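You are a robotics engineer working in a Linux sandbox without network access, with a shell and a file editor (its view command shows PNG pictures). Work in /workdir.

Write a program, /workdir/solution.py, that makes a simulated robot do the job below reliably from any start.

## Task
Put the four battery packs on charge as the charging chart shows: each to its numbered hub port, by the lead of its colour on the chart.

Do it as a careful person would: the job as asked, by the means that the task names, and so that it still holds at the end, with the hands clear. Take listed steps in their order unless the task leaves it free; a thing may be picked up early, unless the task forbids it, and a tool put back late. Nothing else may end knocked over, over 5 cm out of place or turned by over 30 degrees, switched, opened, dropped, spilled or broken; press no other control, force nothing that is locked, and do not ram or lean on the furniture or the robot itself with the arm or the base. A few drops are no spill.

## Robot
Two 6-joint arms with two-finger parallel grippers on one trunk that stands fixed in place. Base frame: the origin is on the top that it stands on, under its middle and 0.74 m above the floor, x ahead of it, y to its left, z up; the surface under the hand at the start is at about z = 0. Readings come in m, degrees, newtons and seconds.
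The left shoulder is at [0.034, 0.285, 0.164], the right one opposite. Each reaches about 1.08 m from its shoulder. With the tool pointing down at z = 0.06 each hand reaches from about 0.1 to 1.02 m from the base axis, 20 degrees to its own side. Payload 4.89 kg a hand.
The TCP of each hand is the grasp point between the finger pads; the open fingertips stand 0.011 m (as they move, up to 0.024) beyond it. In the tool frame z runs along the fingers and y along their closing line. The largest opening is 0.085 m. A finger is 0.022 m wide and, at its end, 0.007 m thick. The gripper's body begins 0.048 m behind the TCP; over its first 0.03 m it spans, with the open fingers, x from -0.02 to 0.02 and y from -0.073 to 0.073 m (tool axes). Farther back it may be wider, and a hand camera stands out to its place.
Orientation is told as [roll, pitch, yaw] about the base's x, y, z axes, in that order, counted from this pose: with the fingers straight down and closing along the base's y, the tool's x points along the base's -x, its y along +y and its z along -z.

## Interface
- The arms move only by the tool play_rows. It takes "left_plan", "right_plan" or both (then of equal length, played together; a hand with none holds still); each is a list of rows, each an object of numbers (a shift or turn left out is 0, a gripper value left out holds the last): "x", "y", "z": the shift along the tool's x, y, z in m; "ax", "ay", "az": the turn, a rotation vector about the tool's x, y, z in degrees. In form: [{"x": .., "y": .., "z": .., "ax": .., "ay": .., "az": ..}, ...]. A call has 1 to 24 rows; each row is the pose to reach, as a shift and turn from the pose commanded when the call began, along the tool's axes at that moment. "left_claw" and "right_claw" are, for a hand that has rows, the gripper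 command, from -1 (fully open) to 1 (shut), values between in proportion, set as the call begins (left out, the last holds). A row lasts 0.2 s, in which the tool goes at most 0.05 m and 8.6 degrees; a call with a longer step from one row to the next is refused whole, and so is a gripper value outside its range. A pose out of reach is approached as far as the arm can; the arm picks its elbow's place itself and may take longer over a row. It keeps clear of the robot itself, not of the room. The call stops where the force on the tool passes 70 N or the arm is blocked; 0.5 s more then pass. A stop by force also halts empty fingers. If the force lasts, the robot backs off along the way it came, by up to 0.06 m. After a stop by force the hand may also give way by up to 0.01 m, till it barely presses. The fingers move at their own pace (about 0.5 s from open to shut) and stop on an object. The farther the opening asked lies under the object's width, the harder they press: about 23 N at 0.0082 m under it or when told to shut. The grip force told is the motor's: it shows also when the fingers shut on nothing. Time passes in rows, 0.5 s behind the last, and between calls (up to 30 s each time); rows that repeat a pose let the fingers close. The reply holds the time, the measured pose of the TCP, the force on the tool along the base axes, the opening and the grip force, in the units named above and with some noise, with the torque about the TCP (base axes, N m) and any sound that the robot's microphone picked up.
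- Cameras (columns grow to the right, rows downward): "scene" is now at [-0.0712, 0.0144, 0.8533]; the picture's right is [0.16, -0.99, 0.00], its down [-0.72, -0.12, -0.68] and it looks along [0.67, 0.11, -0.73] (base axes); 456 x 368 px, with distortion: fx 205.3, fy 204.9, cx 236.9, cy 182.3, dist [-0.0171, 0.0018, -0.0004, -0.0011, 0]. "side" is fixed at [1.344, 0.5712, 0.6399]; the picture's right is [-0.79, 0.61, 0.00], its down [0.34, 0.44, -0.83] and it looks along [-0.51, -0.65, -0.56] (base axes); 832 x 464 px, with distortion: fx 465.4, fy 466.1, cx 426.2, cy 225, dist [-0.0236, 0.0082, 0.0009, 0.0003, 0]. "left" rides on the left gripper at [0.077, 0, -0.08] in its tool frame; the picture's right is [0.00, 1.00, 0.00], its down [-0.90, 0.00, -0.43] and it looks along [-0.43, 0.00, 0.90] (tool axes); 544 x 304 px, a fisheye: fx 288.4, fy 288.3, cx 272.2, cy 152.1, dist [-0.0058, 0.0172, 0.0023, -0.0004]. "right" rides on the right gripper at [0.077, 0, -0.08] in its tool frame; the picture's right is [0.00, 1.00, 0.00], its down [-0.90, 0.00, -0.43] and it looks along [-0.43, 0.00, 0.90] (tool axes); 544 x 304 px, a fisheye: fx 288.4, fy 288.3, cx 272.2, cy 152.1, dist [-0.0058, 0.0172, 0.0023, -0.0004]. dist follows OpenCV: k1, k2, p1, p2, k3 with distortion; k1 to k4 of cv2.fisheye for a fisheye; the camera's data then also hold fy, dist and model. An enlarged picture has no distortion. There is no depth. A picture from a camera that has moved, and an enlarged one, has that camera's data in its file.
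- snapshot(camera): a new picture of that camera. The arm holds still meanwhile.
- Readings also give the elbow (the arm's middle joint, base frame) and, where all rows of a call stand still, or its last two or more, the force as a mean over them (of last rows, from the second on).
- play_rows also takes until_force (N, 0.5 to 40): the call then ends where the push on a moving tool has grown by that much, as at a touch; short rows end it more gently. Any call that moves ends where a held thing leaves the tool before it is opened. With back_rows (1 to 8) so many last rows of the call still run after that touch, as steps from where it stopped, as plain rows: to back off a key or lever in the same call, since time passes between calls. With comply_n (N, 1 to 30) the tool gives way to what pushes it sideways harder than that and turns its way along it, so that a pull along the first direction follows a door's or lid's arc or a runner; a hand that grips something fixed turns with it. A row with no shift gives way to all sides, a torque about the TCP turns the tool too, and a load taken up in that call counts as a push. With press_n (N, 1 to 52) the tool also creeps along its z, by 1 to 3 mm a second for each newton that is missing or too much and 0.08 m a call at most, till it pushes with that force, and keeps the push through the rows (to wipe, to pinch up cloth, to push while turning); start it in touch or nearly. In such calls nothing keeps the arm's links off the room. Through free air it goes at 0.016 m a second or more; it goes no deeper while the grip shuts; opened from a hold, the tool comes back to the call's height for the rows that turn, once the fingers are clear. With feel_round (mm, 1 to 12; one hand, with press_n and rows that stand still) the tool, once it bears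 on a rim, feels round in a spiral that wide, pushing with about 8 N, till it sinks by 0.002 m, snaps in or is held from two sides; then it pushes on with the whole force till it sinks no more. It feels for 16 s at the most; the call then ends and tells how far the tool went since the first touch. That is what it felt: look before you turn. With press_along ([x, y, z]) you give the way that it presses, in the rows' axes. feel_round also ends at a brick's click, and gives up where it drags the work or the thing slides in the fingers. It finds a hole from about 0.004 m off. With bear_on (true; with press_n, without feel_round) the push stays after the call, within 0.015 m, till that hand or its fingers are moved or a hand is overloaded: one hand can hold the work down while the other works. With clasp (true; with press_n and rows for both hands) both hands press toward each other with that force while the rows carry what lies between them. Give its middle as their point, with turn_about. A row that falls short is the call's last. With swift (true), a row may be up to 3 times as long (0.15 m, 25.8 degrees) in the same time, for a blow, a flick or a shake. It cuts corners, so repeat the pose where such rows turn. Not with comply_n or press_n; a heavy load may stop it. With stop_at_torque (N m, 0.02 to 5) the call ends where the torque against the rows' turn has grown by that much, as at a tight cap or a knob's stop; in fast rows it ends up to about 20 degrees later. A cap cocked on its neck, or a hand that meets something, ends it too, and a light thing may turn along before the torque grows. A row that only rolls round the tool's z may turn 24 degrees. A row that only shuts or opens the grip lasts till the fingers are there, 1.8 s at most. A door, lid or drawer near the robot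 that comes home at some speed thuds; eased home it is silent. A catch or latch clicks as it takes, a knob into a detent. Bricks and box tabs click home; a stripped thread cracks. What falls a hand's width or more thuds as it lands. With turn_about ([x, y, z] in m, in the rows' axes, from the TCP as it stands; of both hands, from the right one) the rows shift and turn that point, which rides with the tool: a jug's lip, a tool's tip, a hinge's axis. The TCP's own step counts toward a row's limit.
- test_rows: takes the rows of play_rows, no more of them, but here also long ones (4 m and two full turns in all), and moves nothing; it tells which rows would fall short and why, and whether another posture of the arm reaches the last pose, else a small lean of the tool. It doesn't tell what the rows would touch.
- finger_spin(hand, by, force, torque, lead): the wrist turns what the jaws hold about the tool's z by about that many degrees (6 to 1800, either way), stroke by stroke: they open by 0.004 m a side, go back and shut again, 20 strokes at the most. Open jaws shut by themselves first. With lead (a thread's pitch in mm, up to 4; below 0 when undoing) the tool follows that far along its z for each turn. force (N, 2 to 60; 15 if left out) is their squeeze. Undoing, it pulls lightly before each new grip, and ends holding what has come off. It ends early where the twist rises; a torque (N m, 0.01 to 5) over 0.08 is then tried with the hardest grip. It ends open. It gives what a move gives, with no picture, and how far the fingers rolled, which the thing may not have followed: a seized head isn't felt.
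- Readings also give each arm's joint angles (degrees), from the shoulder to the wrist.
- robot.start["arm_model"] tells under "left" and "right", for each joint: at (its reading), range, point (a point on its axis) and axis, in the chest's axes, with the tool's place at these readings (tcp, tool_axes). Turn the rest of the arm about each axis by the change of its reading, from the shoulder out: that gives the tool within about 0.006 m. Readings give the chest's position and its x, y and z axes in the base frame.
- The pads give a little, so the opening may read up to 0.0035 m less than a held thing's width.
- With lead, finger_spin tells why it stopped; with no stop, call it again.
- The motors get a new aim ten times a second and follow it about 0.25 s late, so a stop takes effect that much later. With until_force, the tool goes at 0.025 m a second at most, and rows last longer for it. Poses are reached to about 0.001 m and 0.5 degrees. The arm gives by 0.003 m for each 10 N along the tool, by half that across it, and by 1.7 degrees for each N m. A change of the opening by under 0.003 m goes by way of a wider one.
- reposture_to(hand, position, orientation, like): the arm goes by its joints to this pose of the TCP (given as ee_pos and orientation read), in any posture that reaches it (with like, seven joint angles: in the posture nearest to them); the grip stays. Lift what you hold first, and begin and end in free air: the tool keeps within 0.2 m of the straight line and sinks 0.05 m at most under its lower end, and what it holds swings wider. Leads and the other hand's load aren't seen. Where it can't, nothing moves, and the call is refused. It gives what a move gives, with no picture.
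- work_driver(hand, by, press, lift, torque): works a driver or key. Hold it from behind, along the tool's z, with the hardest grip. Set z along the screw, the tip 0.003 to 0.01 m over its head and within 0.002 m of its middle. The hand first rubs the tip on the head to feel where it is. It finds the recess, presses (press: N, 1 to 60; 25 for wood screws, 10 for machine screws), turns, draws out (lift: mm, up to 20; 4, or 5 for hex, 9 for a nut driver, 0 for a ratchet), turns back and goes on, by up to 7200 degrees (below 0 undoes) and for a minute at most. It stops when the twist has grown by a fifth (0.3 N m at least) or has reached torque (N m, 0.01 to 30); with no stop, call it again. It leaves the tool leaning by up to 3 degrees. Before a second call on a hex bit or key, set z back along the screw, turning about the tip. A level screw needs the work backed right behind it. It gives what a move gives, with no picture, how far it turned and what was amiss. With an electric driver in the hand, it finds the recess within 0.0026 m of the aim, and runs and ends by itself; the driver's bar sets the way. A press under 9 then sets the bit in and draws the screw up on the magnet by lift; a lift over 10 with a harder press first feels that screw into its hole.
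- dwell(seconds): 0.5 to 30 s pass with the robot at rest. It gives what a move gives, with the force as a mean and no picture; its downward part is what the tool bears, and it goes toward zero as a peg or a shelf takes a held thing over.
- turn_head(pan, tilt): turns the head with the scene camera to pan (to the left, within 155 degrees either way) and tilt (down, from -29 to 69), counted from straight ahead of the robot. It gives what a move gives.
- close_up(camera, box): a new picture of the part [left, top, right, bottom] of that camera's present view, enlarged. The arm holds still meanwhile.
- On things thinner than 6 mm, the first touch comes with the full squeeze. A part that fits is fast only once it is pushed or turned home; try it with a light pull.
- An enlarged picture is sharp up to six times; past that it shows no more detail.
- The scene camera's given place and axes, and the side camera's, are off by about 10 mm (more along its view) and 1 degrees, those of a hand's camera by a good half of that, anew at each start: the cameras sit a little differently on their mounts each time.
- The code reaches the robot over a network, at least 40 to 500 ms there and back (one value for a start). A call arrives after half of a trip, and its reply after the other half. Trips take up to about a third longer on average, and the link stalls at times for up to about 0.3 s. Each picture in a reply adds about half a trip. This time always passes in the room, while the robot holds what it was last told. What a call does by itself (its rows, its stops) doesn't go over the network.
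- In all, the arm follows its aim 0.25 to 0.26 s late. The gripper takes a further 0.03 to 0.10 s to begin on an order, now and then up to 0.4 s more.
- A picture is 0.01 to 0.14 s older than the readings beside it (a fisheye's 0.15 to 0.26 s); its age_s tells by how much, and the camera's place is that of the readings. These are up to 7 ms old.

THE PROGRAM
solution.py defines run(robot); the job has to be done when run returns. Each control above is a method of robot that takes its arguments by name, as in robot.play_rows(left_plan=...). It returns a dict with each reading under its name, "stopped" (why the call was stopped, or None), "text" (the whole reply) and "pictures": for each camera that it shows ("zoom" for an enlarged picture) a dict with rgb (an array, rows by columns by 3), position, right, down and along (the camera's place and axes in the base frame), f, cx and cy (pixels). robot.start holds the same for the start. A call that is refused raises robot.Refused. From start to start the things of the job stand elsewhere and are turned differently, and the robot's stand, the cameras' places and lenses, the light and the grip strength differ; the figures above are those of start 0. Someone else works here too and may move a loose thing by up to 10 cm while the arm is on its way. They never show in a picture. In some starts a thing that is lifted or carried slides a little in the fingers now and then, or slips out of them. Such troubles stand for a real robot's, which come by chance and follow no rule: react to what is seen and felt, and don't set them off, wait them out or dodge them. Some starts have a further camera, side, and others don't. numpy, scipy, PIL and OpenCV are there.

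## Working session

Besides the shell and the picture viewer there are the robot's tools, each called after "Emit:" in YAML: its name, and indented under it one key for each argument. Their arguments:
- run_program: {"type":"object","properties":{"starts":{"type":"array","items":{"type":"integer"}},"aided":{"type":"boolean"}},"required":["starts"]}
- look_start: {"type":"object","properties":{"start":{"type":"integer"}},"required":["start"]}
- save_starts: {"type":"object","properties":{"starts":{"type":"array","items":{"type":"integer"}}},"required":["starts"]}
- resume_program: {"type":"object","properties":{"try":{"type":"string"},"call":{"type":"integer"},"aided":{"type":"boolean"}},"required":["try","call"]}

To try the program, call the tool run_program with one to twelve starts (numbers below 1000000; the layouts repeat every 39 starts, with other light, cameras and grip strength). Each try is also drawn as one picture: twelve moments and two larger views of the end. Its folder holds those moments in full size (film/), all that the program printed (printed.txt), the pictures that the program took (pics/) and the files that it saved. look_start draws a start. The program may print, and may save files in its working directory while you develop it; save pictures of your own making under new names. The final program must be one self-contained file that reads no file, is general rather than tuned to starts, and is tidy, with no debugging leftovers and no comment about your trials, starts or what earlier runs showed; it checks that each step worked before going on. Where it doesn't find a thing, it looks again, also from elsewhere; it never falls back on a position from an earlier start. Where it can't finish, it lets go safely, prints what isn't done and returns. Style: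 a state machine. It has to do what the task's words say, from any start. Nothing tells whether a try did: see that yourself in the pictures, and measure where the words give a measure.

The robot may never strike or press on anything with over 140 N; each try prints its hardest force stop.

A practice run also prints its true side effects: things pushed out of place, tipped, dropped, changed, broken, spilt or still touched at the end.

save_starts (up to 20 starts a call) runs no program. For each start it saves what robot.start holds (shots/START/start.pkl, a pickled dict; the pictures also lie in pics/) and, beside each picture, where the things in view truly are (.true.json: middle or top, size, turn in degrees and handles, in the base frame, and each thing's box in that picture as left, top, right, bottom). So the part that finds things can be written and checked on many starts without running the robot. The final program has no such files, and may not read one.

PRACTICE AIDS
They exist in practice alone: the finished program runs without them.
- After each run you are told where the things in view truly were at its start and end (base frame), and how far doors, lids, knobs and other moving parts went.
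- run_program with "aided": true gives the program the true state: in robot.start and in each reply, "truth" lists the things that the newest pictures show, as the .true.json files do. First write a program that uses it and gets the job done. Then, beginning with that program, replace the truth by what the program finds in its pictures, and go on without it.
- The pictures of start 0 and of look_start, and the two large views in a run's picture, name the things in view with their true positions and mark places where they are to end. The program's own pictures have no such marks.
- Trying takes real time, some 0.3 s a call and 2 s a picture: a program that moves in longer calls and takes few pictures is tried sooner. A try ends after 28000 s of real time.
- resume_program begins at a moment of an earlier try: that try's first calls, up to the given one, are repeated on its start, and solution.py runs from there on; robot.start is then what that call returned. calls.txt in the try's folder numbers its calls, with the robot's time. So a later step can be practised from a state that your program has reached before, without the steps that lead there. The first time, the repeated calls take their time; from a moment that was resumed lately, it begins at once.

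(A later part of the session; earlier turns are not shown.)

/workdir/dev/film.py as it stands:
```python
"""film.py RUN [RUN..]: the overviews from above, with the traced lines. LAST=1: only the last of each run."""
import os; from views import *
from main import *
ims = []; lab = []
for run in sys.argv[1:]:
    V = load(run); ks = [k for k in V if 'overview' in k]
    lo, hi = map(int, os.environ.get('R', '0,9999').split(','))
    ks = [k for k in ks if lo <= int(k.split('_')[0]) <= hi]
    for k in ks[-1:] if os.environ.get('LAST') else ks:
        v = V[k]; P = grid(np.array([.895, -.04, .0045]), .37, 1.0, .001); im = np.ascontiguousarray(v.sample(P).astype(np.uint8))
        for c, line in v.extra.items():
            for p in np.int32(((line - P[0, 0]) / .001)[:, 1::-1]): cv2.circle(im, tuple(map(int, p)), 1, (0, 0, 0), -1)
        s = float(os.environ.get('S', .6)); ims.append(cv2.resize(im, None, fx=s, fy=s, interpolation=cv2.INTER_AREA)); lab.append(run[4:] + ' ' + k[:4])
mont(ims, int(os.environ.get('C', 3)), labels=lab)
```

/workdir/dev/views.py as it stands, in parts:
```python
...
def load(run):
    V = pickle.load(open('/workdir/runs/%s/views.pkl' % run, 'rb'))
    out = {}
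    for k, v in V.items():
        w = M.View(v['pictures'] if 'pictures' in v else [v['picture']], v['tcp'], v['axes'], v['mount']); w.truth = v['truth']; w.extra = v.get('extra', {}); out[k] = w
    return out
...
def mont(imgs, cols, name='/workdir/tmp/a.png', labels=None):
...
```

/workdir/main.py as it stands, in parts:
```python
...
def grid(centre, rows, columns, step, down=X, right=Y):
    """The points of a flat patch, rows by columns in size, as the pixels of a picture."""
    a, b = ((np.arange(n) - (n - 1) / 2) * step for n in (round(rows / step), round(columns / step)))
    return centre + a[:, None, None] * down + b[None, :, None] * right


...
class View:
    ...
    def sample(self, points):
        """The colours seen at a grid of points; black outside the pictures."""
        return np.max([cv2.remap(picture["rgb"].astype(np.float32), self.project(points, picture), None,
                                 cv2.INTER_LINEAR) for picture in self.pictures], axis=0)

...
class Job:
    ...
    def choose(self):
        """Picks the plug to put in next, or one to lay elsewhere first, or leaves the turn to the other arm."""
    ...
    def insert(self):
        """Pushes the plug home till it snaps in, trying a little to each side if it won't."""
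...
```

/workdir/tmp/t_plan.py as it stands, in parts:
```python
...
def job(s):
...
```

View /workdir/tmp/a.png

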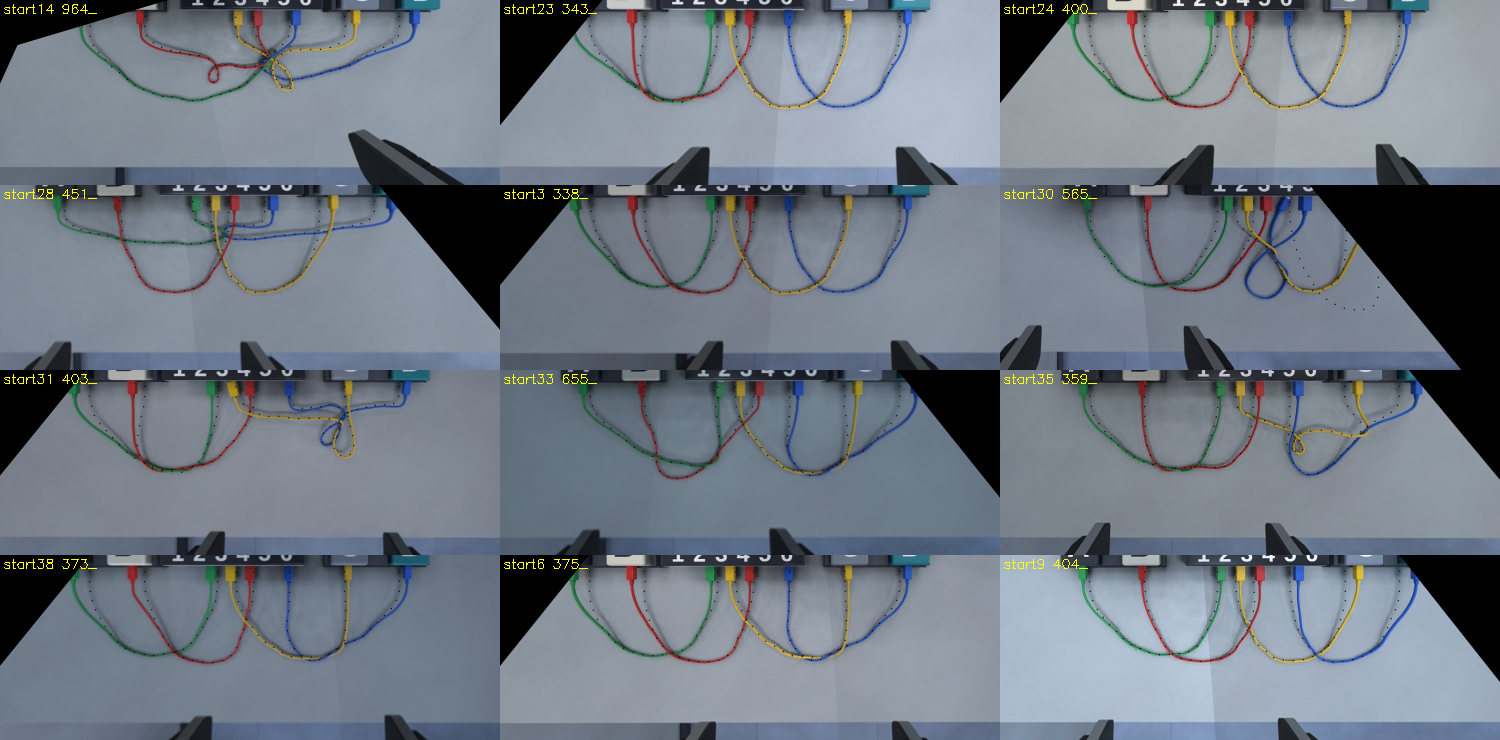

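```bash
cd /workdir; sed -n '/^\[18[0-9] /,/^\[23[0-9] /p' runs/019_start3/log.txt | cut -c1-230; echo; grep -n "socket gS" runs/019_start3/log.txt | cut -c1-200; echo; grep -n "socket rS" runs/019_start28/log.txt | cut -c1-200;  grep -n "heard" runs/019_start28/log.txt | cut -c1-100; echo; grep -n "socket gL" runs/019_start33/log.txt | cut -c1-200; grep -n -B8 -A3 "heard: pop" runs/019_start33/log.txt | cut -c1-220
```

```text
[180 t=344] carry right
[181 t=348] insert right
      ! 184 play_rows  ['heard: snap']
      push 185 [-20.5  -0.   -0. ] 16 from [ 0.7612 -0.0326  0.05  ] went [-16.2   0.3  -0.1] F [ 1.5  0.7 -0.2] False gap 0.0158
[185 t=354] release right
      push 187 [ 0.  0. 16.] 6 from [ 0.745  -0.0324  0.0499] went [-1.   0.6 15.3] F [ 0.3  0.3 -1. ] False gap 0.0241
[190 t=361] overview right
      socket bL dy 0.21 [0. 0.] yaw 0.1 m0.84 true [0.7448 0.04   0.028 ] yaw 0 tilt 90 z [0.023, 0.033]
      socket gL dy 0.07 [ 0.2 -0. ] yaw 0.1 m0.90 true [ 0.7448 -0.104   0.028 ] yaw 0 tilt 90 z [0.023, 0.033]
      socket gS dy -0.19 [0.1 1. ] yaw -0.8 m0.78 true [ 0.7435 -0.36    0.028 ] yaw 0 tilt 90 z [0.024, 0.032]
      socket rL dy 0.14 [0. 0.] yaw -0.0 m0.89 true [ 0.7448 -0.032   0.028 ] yaw 0 tilt 90 z [0.023, 0.033]
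      loose ['bS 0.838 0.080 -22 m0.85', 'rS 0.780 -0.381 48 m0.79', 'yL 0.834 0.249 -27 m0.86', 'yS 0.889 0.360 -27 m0.86'] latched ['bL', 'gL', 'gS', 'rL'] cpu 6.1
[195 t=365] check_crossings right
[195 t=365] choose right
      W 0 course 5.1 rSr(2.8) yLl bSl ySl W 0 -> inspect rS False cpu 6.9
[195 t=365] inspect right
      rS [ 0.7798 -0.3816  0.0045] yaw 48.7 m0.89 true [ 0.7797 -0.3814  0.004 ] yaw 49 tilt 90 z [0.0, 0.009] | grip back 0.004 yaw 49 tilt 10 w 0.013 raised 0.001 draw 0.000 direct
[198 t=383] grasp right
      push 202 [ -0.  -0. -20.] 3 from [ 0.7801 -0.3816  0.042 ] went [  1.3  -0.3 -16.3] F [ 0.6 -1.2  0.4] True gap 0.022
      gap 0.0126 28.2 offset [-0.0008  0.     -0.0226]
[204 t=394] lift right
[206 t=397] carry right
[207 t=399] insert right
      ! 213 play_rows  ['heard: snap']
      push 213 [-18.  -0.  -0.] 16 from [ 0.7556 -0.2503  0.0503] went [-15.2   0.2   0.5] F [ 1.3 -0.1 -2.8] False gap 0.0126
      ! 214 play_rows  ['heard: pop']
      push 217 [-18.  -0.  -0.] 16 from [ 0.7564 -0.2502  0.0528] went [-11.1   0.    0.3] F [ 3.5  0.2 -0.1] True gap 0.0126
      ! 220 play_rows  ['heard: snap']
      push 221 [-18.  -0.  -0.] 16 from [ 0.7566 -0.2497  0.0487] went [-16.2  -0.1   1.6] F [ 2.8 -0.4  1.1] False gap 0.0126
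[221 t=421] release right
      push 223 [ 0.  0. 16.] 6 from [ 0.7393 -0.2498  0.0491] went [ 0.8 -1.3 16.2] F [-0.5 -0.2 -0.1] False gap 0.0206
[226 t=428] overview right
      socket bL dy 0.21 [ 0.  -0.4] yaw -0.1 m0.86 true [0.7448 0.04   0.028 ] yaw 0 tilt 90 z [0.023, 0.033]
      socket gL dy 0.06 [ 0.8 -0.1] yaw 0.1 m0.89 true [ 0.7448 -0.104   0.028 ] yaw 0 tilt 90 z [0.023, 0.033]
      socket gS dy -0.19 [2.  2.7] yaw 4.6 m0.79 true [ 0.7445 -0.358   0.027 ] yaw 5 tilt 93 z [0.021, 0.032]
      socket rL dy 0.14 [ 0.2 -0.4] yaw -0.1 m0.88 true [ 0.7448 -0.032   0.028 ] yaw 0 tilt 90 z [0.023, 0.033]
      socket rS dy -0.08 [1.3 0.1] yaw 0.9 m0.89 true [ 0.7445 -0.25    0.028 ] yaw 0 tilt 90 z [0.023, 0.032]
      loose ['bS 0.838 0.080 -22 m0.85', 'yL 0.834 0.249 -26 m0.86', 'yS 0.889 0.359 -27 m0.86'] latched ['bL', 'gL', 'gS', 'rL', 'rS'] cpu 5.5
[231 t=432] check_crossings right

70:      socket gS dy -0.19 [0.1 0. ] yaw -0.7 m0.78 true [ 0.7435 -0.36    0.028 ] yaw 0 tilt 90 z [0.024, 0.033]
90:      socket gS dy -0.19 [0.1 1. ] yaw -0.8 m0.78 true [ 0.7435 -0.36    0.028 ] yaw 0 tilt 90 z [0.024, 0.032]
115:      socket gS dy -0.19 [2.  2.7] yaw 4.6 m0.79 true [ 0.7445 -0.358   0.027 ] yaw 5 tilt 93 z [0.021, 0.032]

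97:      socket rS dy -0.08 [0.  0.1] yaw -0.4 m0.91 true [ 0.7435 -0.3     0.028 ] yaw 0 tilt 90 z [0.024, 0.032]
109:      socket rS dy -0.32 [ 0.3 -0.3] yaw 0.1 m0.83 true [ 0.7435 -0.3     0.028 ] yaw 0 tilt 90 z [0.024, 0.032]
130:      socket rS dy -0.32 [-0.4 -0.4] yaw -0.7 m0.84 true [ 0.7435 -0.3     0.028 ] yaw 0 tilt 90 z [0.024, 0.032]
153:      socket rS dy -0.32 [ 0.1 -0.3] yaw 0.2 m0.84 true [ 0.7435 -0.3     0.028 ] yaw 0 tilt 90 z [0.024, 0.032]
174:      socket rS dy -0.32 [-0.3  0.1] yaw -0.8 m0.84 true [ 0.7435 -0.3     0.028 ] yaw 0 tilt 90 z [0.024, 0.032]
187:      socket rS dy -0.08 [0.5 0.6] yaw -0.1 m0.89 true [ 0.7435 -0.3     0.028 ] yaw 0 tilt 90 z [0.024, 0.032]
204:      socket rS dy -0.16 [ 0.2 -0.1] yaw 0.1 m0.89 true [ 0.7435 -0.3     0.028 ] yaw 0 tilt 90 z [0.023, 0.032]
225:      socket rS dy -0.16 [ 0.5 -0.1] yaw -0.1 m0.86 true [ 0.7435 -0.301   0.028 ] yaw 0 tilt 90 z [0.023, 0.032]
246:      socket rS dy -0.16 [1.6 1.6] yaw 3.6 m0.89 true [ 0.7455 -0.3     0.026 ] yaw 1 tilt 96 z [0.02, 0.033]
269:      socket rS dy -0.08 [2.  1.6] yaw 2.4 m0.89 true [ 0.7455 -0.3     0.026 ] yaw 2 tilt 95 z [0.02, 0.033]
28:      ! 105 play_rows stopped in row 11 (right hand): touch ['heard: snap']
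48:      ! 140 play_rows stopped in row 11 (right hand): touch ['heard: snap']
69:      ! 173 play_rows stopped in row 10 (right hand): touch ['heard: snap']
89:      ! 198 play_rows  ['heard: snap']
124:      ! 261 play_rows stopped in row 11 (left hand): touch ['heard: snap']
146:      ! 294 play_rows stopped in row 10 (left hand): touch ['heard: snap']
167:      ! 322 play_rows stopped in row 10 (left hand): touch ['heard: snap']
261:      ! 441 play_rows stopped in row 11 (right hand): touch ['heard: snap']

143:      socket gL dy -0.17 [ 1.4 -0.1] yaw 0.1 m0.83 true [ 0.7448 -0.104   0.028 ] yaw 0 tilt 90 z [0.023, 0.033]
164:      socket gL dy -0.18 [1.1 1.1] yaw -2.5 m0.75 true [ 0.7448 -0.104   0.028 ] yaw 0 tilt 90 z [0.023, 0.033]
186:      socket gL dy -0.17 [2.  0.2] yaw -1.9 m0.75 true [ 0.7448 -0.104   0.028 ] yaw 0 tilt 90 z [0.023, 0.033]
198:      socket gL dy 0.07 [1.8 0.4] yaw 0.3 m0.79 true [ 0.7448 -0.104   0.028 ] yaw 0 tilt 90 z [0.023, 0.033]
219:      socket gL dy 0.07 [ 1.4 -0.2] yaw 0.0 m0.82 true [ 0.7448 -0.104   0.028 ] yaw 0 tilt 90 z [0.023, 0.033]
240:      socket gL dy 0.07 [1.8 0.3] yaw -0.0 m0.81 true [ 0.7448 -0.104   0.028 ] yaw 0 tilt 90 z [0.023, 0.033]
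261:      socket gL dy 0.07 [ 1.8 -0.1] yaw 0.7 m0.80 true [ 0.7448 -0.104   0.028 ] yaw 0 tilt 90 z [0.023, 0.033]
282:      socket gL dy 0.07 [1.5 0.2] yaw -0.1 m0.81 true [ 0.7448 -0.104   0.028 ] yaw 0 tilt 90 z [0.023, 0.033]
304:      socket gL dy 0.07 [ 1.6 -0.7] yaw -0.1 m0.81 true [ 0.7448 -0.104   0.027 ] yaw 0 tilt 92 z [0.022, 0.033]
326:      socket gL dy 0.07 [3.5 0. ] yaw 1.6 m0.79 true [ 0.7467 -0.103   0.026 ] yaw 2 tilt 95 z [0.02, 0.033]
348:      socket gL dy 0.06 [ 3.6 -0.5] yaw 2.7 m0.77 true [ 0.7467 -0.104   0.027 ] yaw 1 tilt 94 z [0.02, 0.033]
369:      socket gL dy 0.07 [ 2.9 -1.5] yaw -4.8 m0.80 true [ 0.7467 -0.1061  0.028 ] yaw -5 tilt 91 z [0.022, 0.033]
390:      socket gL dy 0.06 [ 3.4 -2. ] yaw -1.9 m0.80 true [ 0.7467 -0.1051  0.027 ] yaw -4 tilt 92 z [0.022, 0.033]
411:      socket gL dy 0.07 [ 3.  -1.6] yaw -2.4 m0.79 true [ 0.7467 -0.1051  0.027 ] yaw -4 tilt 92 z [0.022, 0.033]
433:      socket gL dy 0.07 [ 3.2 -1.7] yaw -3.4 m0.80 true [ 0.7467 -0.105   0.027 ] yaw -3 tilt 92 z [0.022, 0.033]
289-[477 t=978] choose right
290-      W 0 course 3.4 rLr(3.0) W 0 -> inspect rL False cpu 3.7
291-[477 t=978] inspect right
292-      rL [ 0.8626 -0.2207  0.0045] yaw 46.7 m0.85 true [ 0.8625 -0.2205  0.005 ] yaw 46 tilt 90 z [0.0, 0.009] | grip back -0.012 yaw 47 tilt 0 w 0.016 raised 0.004 draw 0.014 shift to [ 0.87   -0.1007  0.0045]
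293-[480 t=989] grasp right
294-      push 484 [ -0.  -0. -20.] 3 from [ 0.8542 -0.229   0.0415] went [  0.1  -0.1 -12.9] F [0.1 0.3 0. ] True gap 0.026
295-      gap 0.016 19.6 offset [ 0.0123  0.     -0.0259]
296-[486 t=1008] lift right
297:      ! 487 play_rows  ['heard: pop']
298-[489 t=1012] carry right
299-[490 t=1015] lay_down right
300-      push 491 [ -0.   -0.  -47.2] 3 from [ 0.8577 -0.1     0.067 ] went [ -0.4   1.1 -36. ] F [-0.2 -1.2  0.5] True gap 0.016
```

```bash
cd /workdir; export OMP_NUM_THREADS=1 OPENBLAS_NUM_THREADS=1; for s in 28 31; do grep " W \|uppermost" runs/019_start$s/log.txt | cut -c1-150; echo; done; S=.46 C=4 python dev/film.py 019_start28 019_start31
```

```text
      uppermost 86 [ 0.8903 -0.078   0.0045] ('green', 'blue') 1
      uppermost 89 [ 0.9756 -0.0661  0.0045] ('green', 'blue') -1
      W -2.0 course 7.0 bLr gLr gSr rLr rSr yLl bSl ySl W -2.0 -> inspect bL False cpu 52.9
      uppermost 118 [ 0.9012 -0.0535  0.0045] ('green', 'blue') 1
      uppermost 121 [ 0.9523 -0.046   0.0045] ('green', 'blue') -1
      W -2.0 course 7.2 gLr gSr rLr rSr yLl bSl ySl W -2.0 -> inspect gL False cpu 31.7
      uppermost 153 [ 0.8974 -0.0926  0.0045] ('green', 'blue') 1
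      uppermost 156 [ 0.928  -0.0867  0.0045] ('green', 'blue') -1
      W -2.0 course 7.4 gSr rLr rSr yLl bSl ySl W -2.0 -> inspect gS False cpu 7.9
      W 0 course 5.4 rSr rLr(3.0) yLl bSl ySl W 0 -> inspect rS False cpu 10.3
      uppermost 212 [ 0.8564 -0.1283  0.0045] ('green', 'blue') 1
      uppermost 215 [ 0.8725 -0.1387  0.0045] ('green', 'blue') -1
      W -2.0 course 12.9 yLl bSl ySl rLr(6.0) W -2.0 -> make_room None False cpu 6.0
      uppermost 244 [ 0.8526 -0.1286  0.0045] ('green', 'blue') 1
      uppermost 247 [ 0.8755 -0.1437  0.0045] ('green', 'blue') -1
      W -2.0 course 12.7 yLl bSl ySl rLr(6.0) W -2.0 -> inspect yL False cpu 6.8
      uppermost 274 [ 0.8508 -0.1288  0.0045] ('green', 'blue') 1
      uppermost 277 [ 0.8756 -0.1439  0.0045] ('green', 'blue') -1
      W -2.0 course 13.1 bSl ySl rLr(6.0) W -2.0 -> inspect bS False cpu 4.5
      W 0 course 6.6 ySl rLr(6.0) W 0 -> inspect yS False cpu 0.7
      W 0 course 6.2 rLr(6.0) W 0 -> make_room None False cpu 0.5
      W 0 course 6.1 rLr(5.9) W 0 -> inspect rL False cpu 4.7
      W 0 course 10.3 rLr(9.0) W 0 -> inspect rL False cpu 5.6
      W 0 course 3.4 rLr(3.0) W 0 -> inspect rL False cpu 4.9
      W 0 course 0.2 rLr W 0 -> inspect rL False cpu 0.2
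      W 0 course 0.0  W 0 -> tidy_up None False cpu 0.0

      W 0 course 5.3 gLr(3.0) gSr rLr rSr bLl yLl bSl ySl W 0 -> inspect gL [ 0.8699 -0.0425  0.0045] cpu 25.9
      W 0 course 2.4 gLr gSr rLr rSr bLl yLl bSl ySl W 0 -> inspect gL False cpu 3.8
      W 0 course 2.3 gSr rLr rSr bLl yLl bSl ySl W 0 -> inspect gS False cpu 2.2
      W 0 course 2.4 rLr rSr bLl yLl bSl ySl W 0 -> inspect rL False cpu 2.1
      W 0 course 2.3 rSr bLl yLl bSl ySl W 0 -> inspect rS False cpu 1.5
      W 0 course 1.3 bLl yLl bSl ySl W 0 -> make_room None False cpu 0.9
      W 0 course 4.3 bLl(3.0) yLl bSl ySl W 0 -> inspect bL [ 0.8399 -0.003   0.0045] cpu 11.9
      W 0 course 1.3 bLl yLl bSl ySl W 0 -> inspect bL False cpu 1.2
      W 0 course 1.0 yLl bSl ySl W 0 -> inspect yL False cpu 0.7
      W 0 course 4.4 bSl(3.0) ySl W 0 -> inspect bS False cpu 3.8
      W 0 course 1.9 bSl yLl ySl W 0 -> inspect bS False cpu 0.6
      W 0 course 1.0 ySl yLl W 0 -> inspect yS False cpu 0.3
      W 0 course 0.0  W 0 -> tidy_up None False cpu 0.0
```

View /workdir/tmp/a.png

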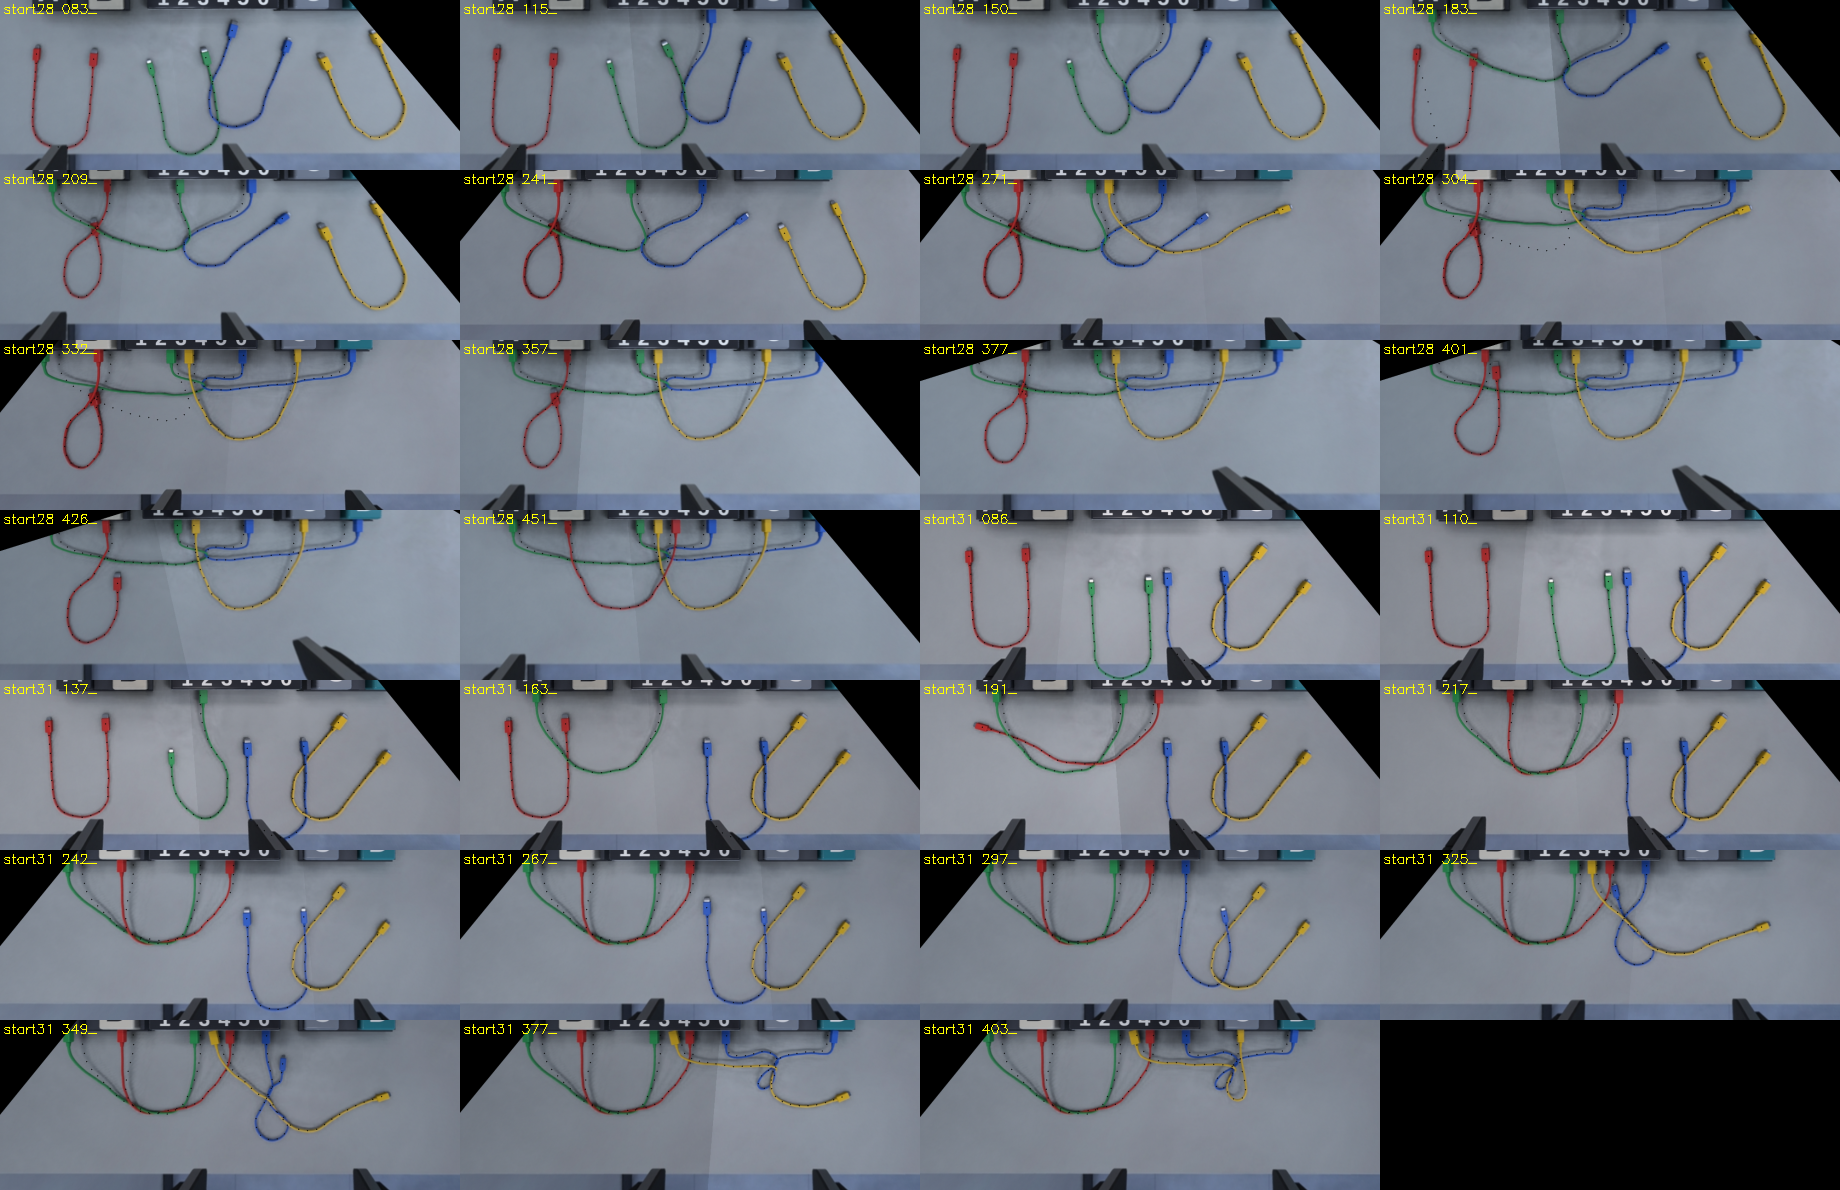

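```bash
cd /workdir; export OMP_NUM_THREADS=1 OPENBLAS_NUM_THREADS=1; for s in 14; do grep " W \|uppermost" runs/019_start$s/log.txt | cut -c1-130 | head -48; echo; done; python - <<'E'
import sys; sys.path.insert(0,'/workdir/dev')
from views import *
from main import *
ims=[];lab=[]
for run,hi in (('019_start30',310),('019_start14',720)):
    V=load(run)
    for k in [k for k in V if 'overview' in k and int(k.split('_')[0])<hi]:
        v=V[k]; P=grid(np.array([.895,-.04,.0045]),.37,1.0,.001); im=np.ascontiguousarray(v.sample(P).astype(np.uint8))
        if not v.extra and run.endswith('14'): continue
        ims.append(cv2.resize(im,None,fx=.46,fy=.46,interpolation=cv2.INTER_AREA)); lab.append(run[4:]+' '+k[:4])
mont(ims[:32],4,labels=lab)
E
```

```text
      uppermost 92 [ 0.9288 -0.0262  0.0045] ('green', 'blue') -1
      uppermost 95 [ 1.0309 -0.1195  0.0045] ('green', 'blue') -1
      uppermost 98 [ 0.9119 -0.1547  0.0045] ('green', 'blue') 1
      W 1.0 course 11.0 rSr gLr ySl yLl(0.7) bSl bLr(1.1) rLr gSr W 2.0 -> inspect gL [ 0.7801 -0.198   0.0045] cpu 82.1
      uppermost 125 [ 0.8692 -0.1402  0.0045] ('green', 'blue') 1
      uppermost 128 [ 0.9175 -0.1568  0.0045] ('green', 'blue') 1
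      W 0.0 course 4.5 rSr ySl yLl(0.7) bSl bLr gLr rLr gSr W 0.0 -> inspect rS False cpu 2.3
      uppermost 156 [ 0.8693 -0.1401  0.0045] ('green', 'blue') 1
      uppermost 159 [ 0.9173 -0.1568  0.0045] ('green', 'blue') 1
      W 0.0 course 3.2 ySl yLl(0.7) bSl bLr gLr rLr gSr W 0.0 -> make_room None False cpu 1.5
      uppermost 187 [ 0.8778 -0.1411  0.0045] ('green', 'blue') 1
      uppermost 190 [ 0.9006 -0.149   0.0045] ('green', 'blue') 1
      W 0.0 course 5.8 ySl yLl(0.8) bSl bLr rLr gSr(3.0) gLr W 0.0 -> inspect yS False cpu 2.0
      uppermost 220 [ 0.8806 -0.1424  0.0045] ('green', 'blue') 1
      uppermost 223 [ 0.8996 -0.1485  0.0045] ('green', 'blue') 0
      uppermost 226 [ 0.8996 -0.1485  0.0045] ('green', 'blue') 0
      W -1.0 course 5.7 yLl bSl(1.2) bLr rLr gSr(3.0) gLr W -1.0 -> inspect yL False cpu 2.3
      uppermost 255 [ 0.8789 -0.1412  0.0045] ('green', 'blue') 1
      uppermost 258 [ 0.8978 -0.1485  0.0045] ('green', 'blue') 1
      W 0.0 course 7.5 bSl(3.0) bLr rLr gSr(3.0) gLr W 0.0 -> inspect bS False cpu 16.6
      uppermost 283 [ 0.8675 -0.1316  0.0045] ('green', 'blue') 1
      uppermost 286 [ 0.9957 -0.0261  0.0045] ('green', 'blue') -1
      uppermost 289 [ 0.9847 -0.0951  0.0045] ('green', 'blue') -1
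      uppermost 292 [ 0.9165 -0.1329  0.0045] ('green', 'blue') 1
      W 0.0 course 2.4 bSl(0.7) bLr gLr rLr gSr W 0.0 -> inspect bS False cpu 1.3
      uppermost 319 [ 0.8438 -0.0869  0.0045] ('green', 'blue') 1
      uppermost 322 [0.8782 0.0732 0.0045] ('green', 'blue') -1
      uppermost 325 [ 0.8819 -0.012   0.0045] ('green', 'blue') -1
      uppermost 328 [ 0.8646 -0.0534  0.0045] ('green', 'blue') 1
      W 0.0 course 6.4 bLr(1.5) gLr rLr gSr(2.1) W 0.0 -> make_room None False cpu 2.4
      uppermost 357 [ 0.8435 -0.0874  0.0045] ('green', 'blue') 0
      uppermost 360 [ 0.8435 -0.0874  0.0045] ('green', 'blue') 0
      uppermost 363 [0.8788 0.0711 0.0045] ('green', 'blue') -1
      uppermost 366 [ 0.8819 -0.0124  0.0045] ('green', 'blue') -1
      uppermost 369 [ 0.8631 -0.056   0.0045] ('green', 'blue') 1
      W 1.0 course 6.4 bLr(1.7) gLr rLr gSr(2.0) W 1.0 -> inspect bL False cpu 22.3
      uppermost 389 [ 0.843  -0.0872  0.0045] ('green', 'blue') 0
      uppermost 392 [ 0.843  -0.0872  0.0045] ('green', 'blue') 0
      uppermost 395 [0.8788 0.0707 0.0045] ('green', 'blue') -1
      uppermost 398 [ 0.8808 -0.0134  0.0045] ('green', 'blue') -1
      uppermost 401 [ 0.8653 -0.0477  0.0045] ('green', 'blue') 1
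      W 1.0 course 6.3 bLr(1.5) gLr rLr gSr(2.0) W 1.0 -> inspect bL False cpu 22.0
      uppermost 421 [ 0.8436 -0.0861  0.0045] ('green', 'blue') 0
      uppermost 424 [ 0.8436 -0.0861  0.0045] ('green', 'blue') 0
      uppermost 427 [0.8792 0.0698 0.0045] ('green', 'blue') -1
      uppermost 430 [ 0.8796 -0.0183  0.0045] ('green', 'blue') -1
      uppermost 433 [ 0.8665 -0.0453  0.0045] ('green', 'blue') 1
      W 1.0 course 5.6 bLr(1.0) gLr rLr gSr(1.9) W 1.0 -> inspect bL False cpu 14.1
```

View /workdir/tmp/a.png

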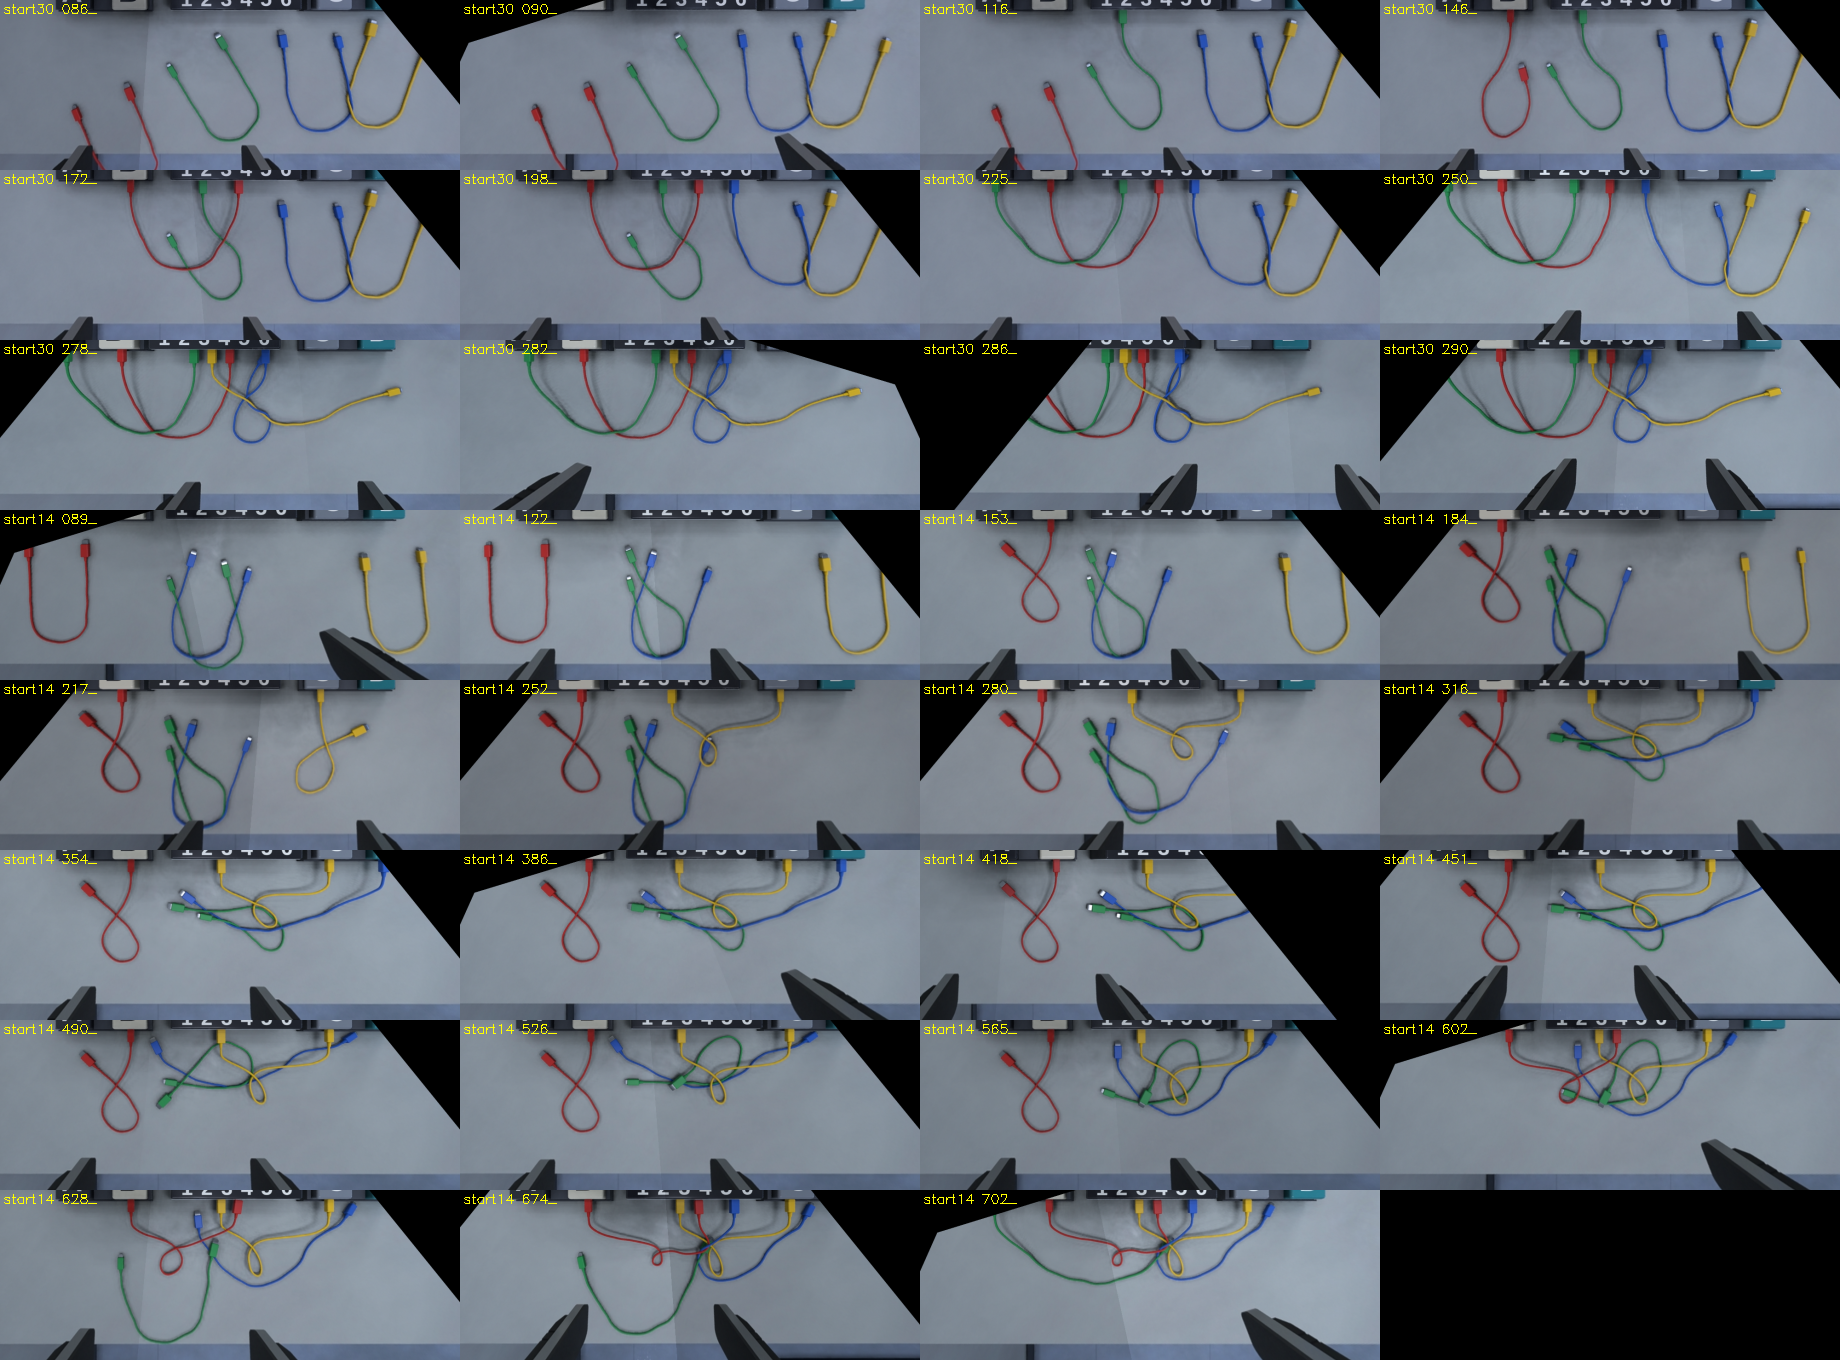

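```bash
cd /workdir; export OMP_NUM_THREADS=1 OPENBLAS_NUM_THREADS=1; cp -r src old/src_019
cat > tmp/prof.py <<'E'
import sys; sys.path.insert(0,'/workdir/tmp'); sys.path.insert(0,'/workdir/dev')
from t_plan import *
import cProfile, pstats
j = job(14); j.twist = 1
cProfile.run('j.choose()', '/tmp/p.out'); pstats.Stats('/tmp/p.out').sort_stats('cumtime').print_stats(22)
E
python tmp/prof.py | cut -c1-130 | tail -28
```

```text
   Ordered by: cumulative time
   List reduced from 293 to 22 due to restriction <22>

   ncalls  tottime  percall  cumtime  percall filename:lineno(function)
        1    0.000    0.000  111.111  111.111 {built-in method builtins.exec}
        1    0.000    0.000  111.111  111.111 <string>:1(<module>)
        1    0.000    0.000  111.111  111.111 /workdir/main.py:1310(choose)
176241/43    0.759    0.000  110.797    2.577 {built-in method builtins.min}
478176/743    4.750    0.000  107.027    0.144 /workdir/main.py:914(courses)
115390/88    0.495    0.000  106.536    1.211 /workdir/main.py:924(best)
        4    0.001    0.000  106.516   26.629 /workdir/main.py:1295(best_shift)
       84    0.001    0.000  106.278    1.265 /workdir/main.py:1307(<genexpr>)
       80    0.003    0.000  104.203    1.303 /workdir/main.py:928(shift_cost)
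     2458    0.028    0.000   72.438    0.029 /workdir/main.py:1059(room)
     7374    0.088    0.000   70.755    0.010 /workdir/main.py:1062(<genexpr>)
      336    0.011    0.000   70.374    0.209 /workdir/main.py:1087(effort)
     4916   13.756    0.003   69.252    0.014 /workdir/main.py:202(clearance)
      672    0.036    0.000   63.236    0.094 /workdir/main.py:1064(direct_grip)
   162080    2.194    0.000   24.530    0.000 /workdir/main.py:904(outcome)
988040/825880    2.542    0.000   14.521    0.000 {built-in method builtins.sum}
    57968   11.466    0.000   13.246    0.000 /workdir/main.py:191(forward)
      416    0.040    0.000   11.058    0.027 /workdir/main.py:756(moved)
```

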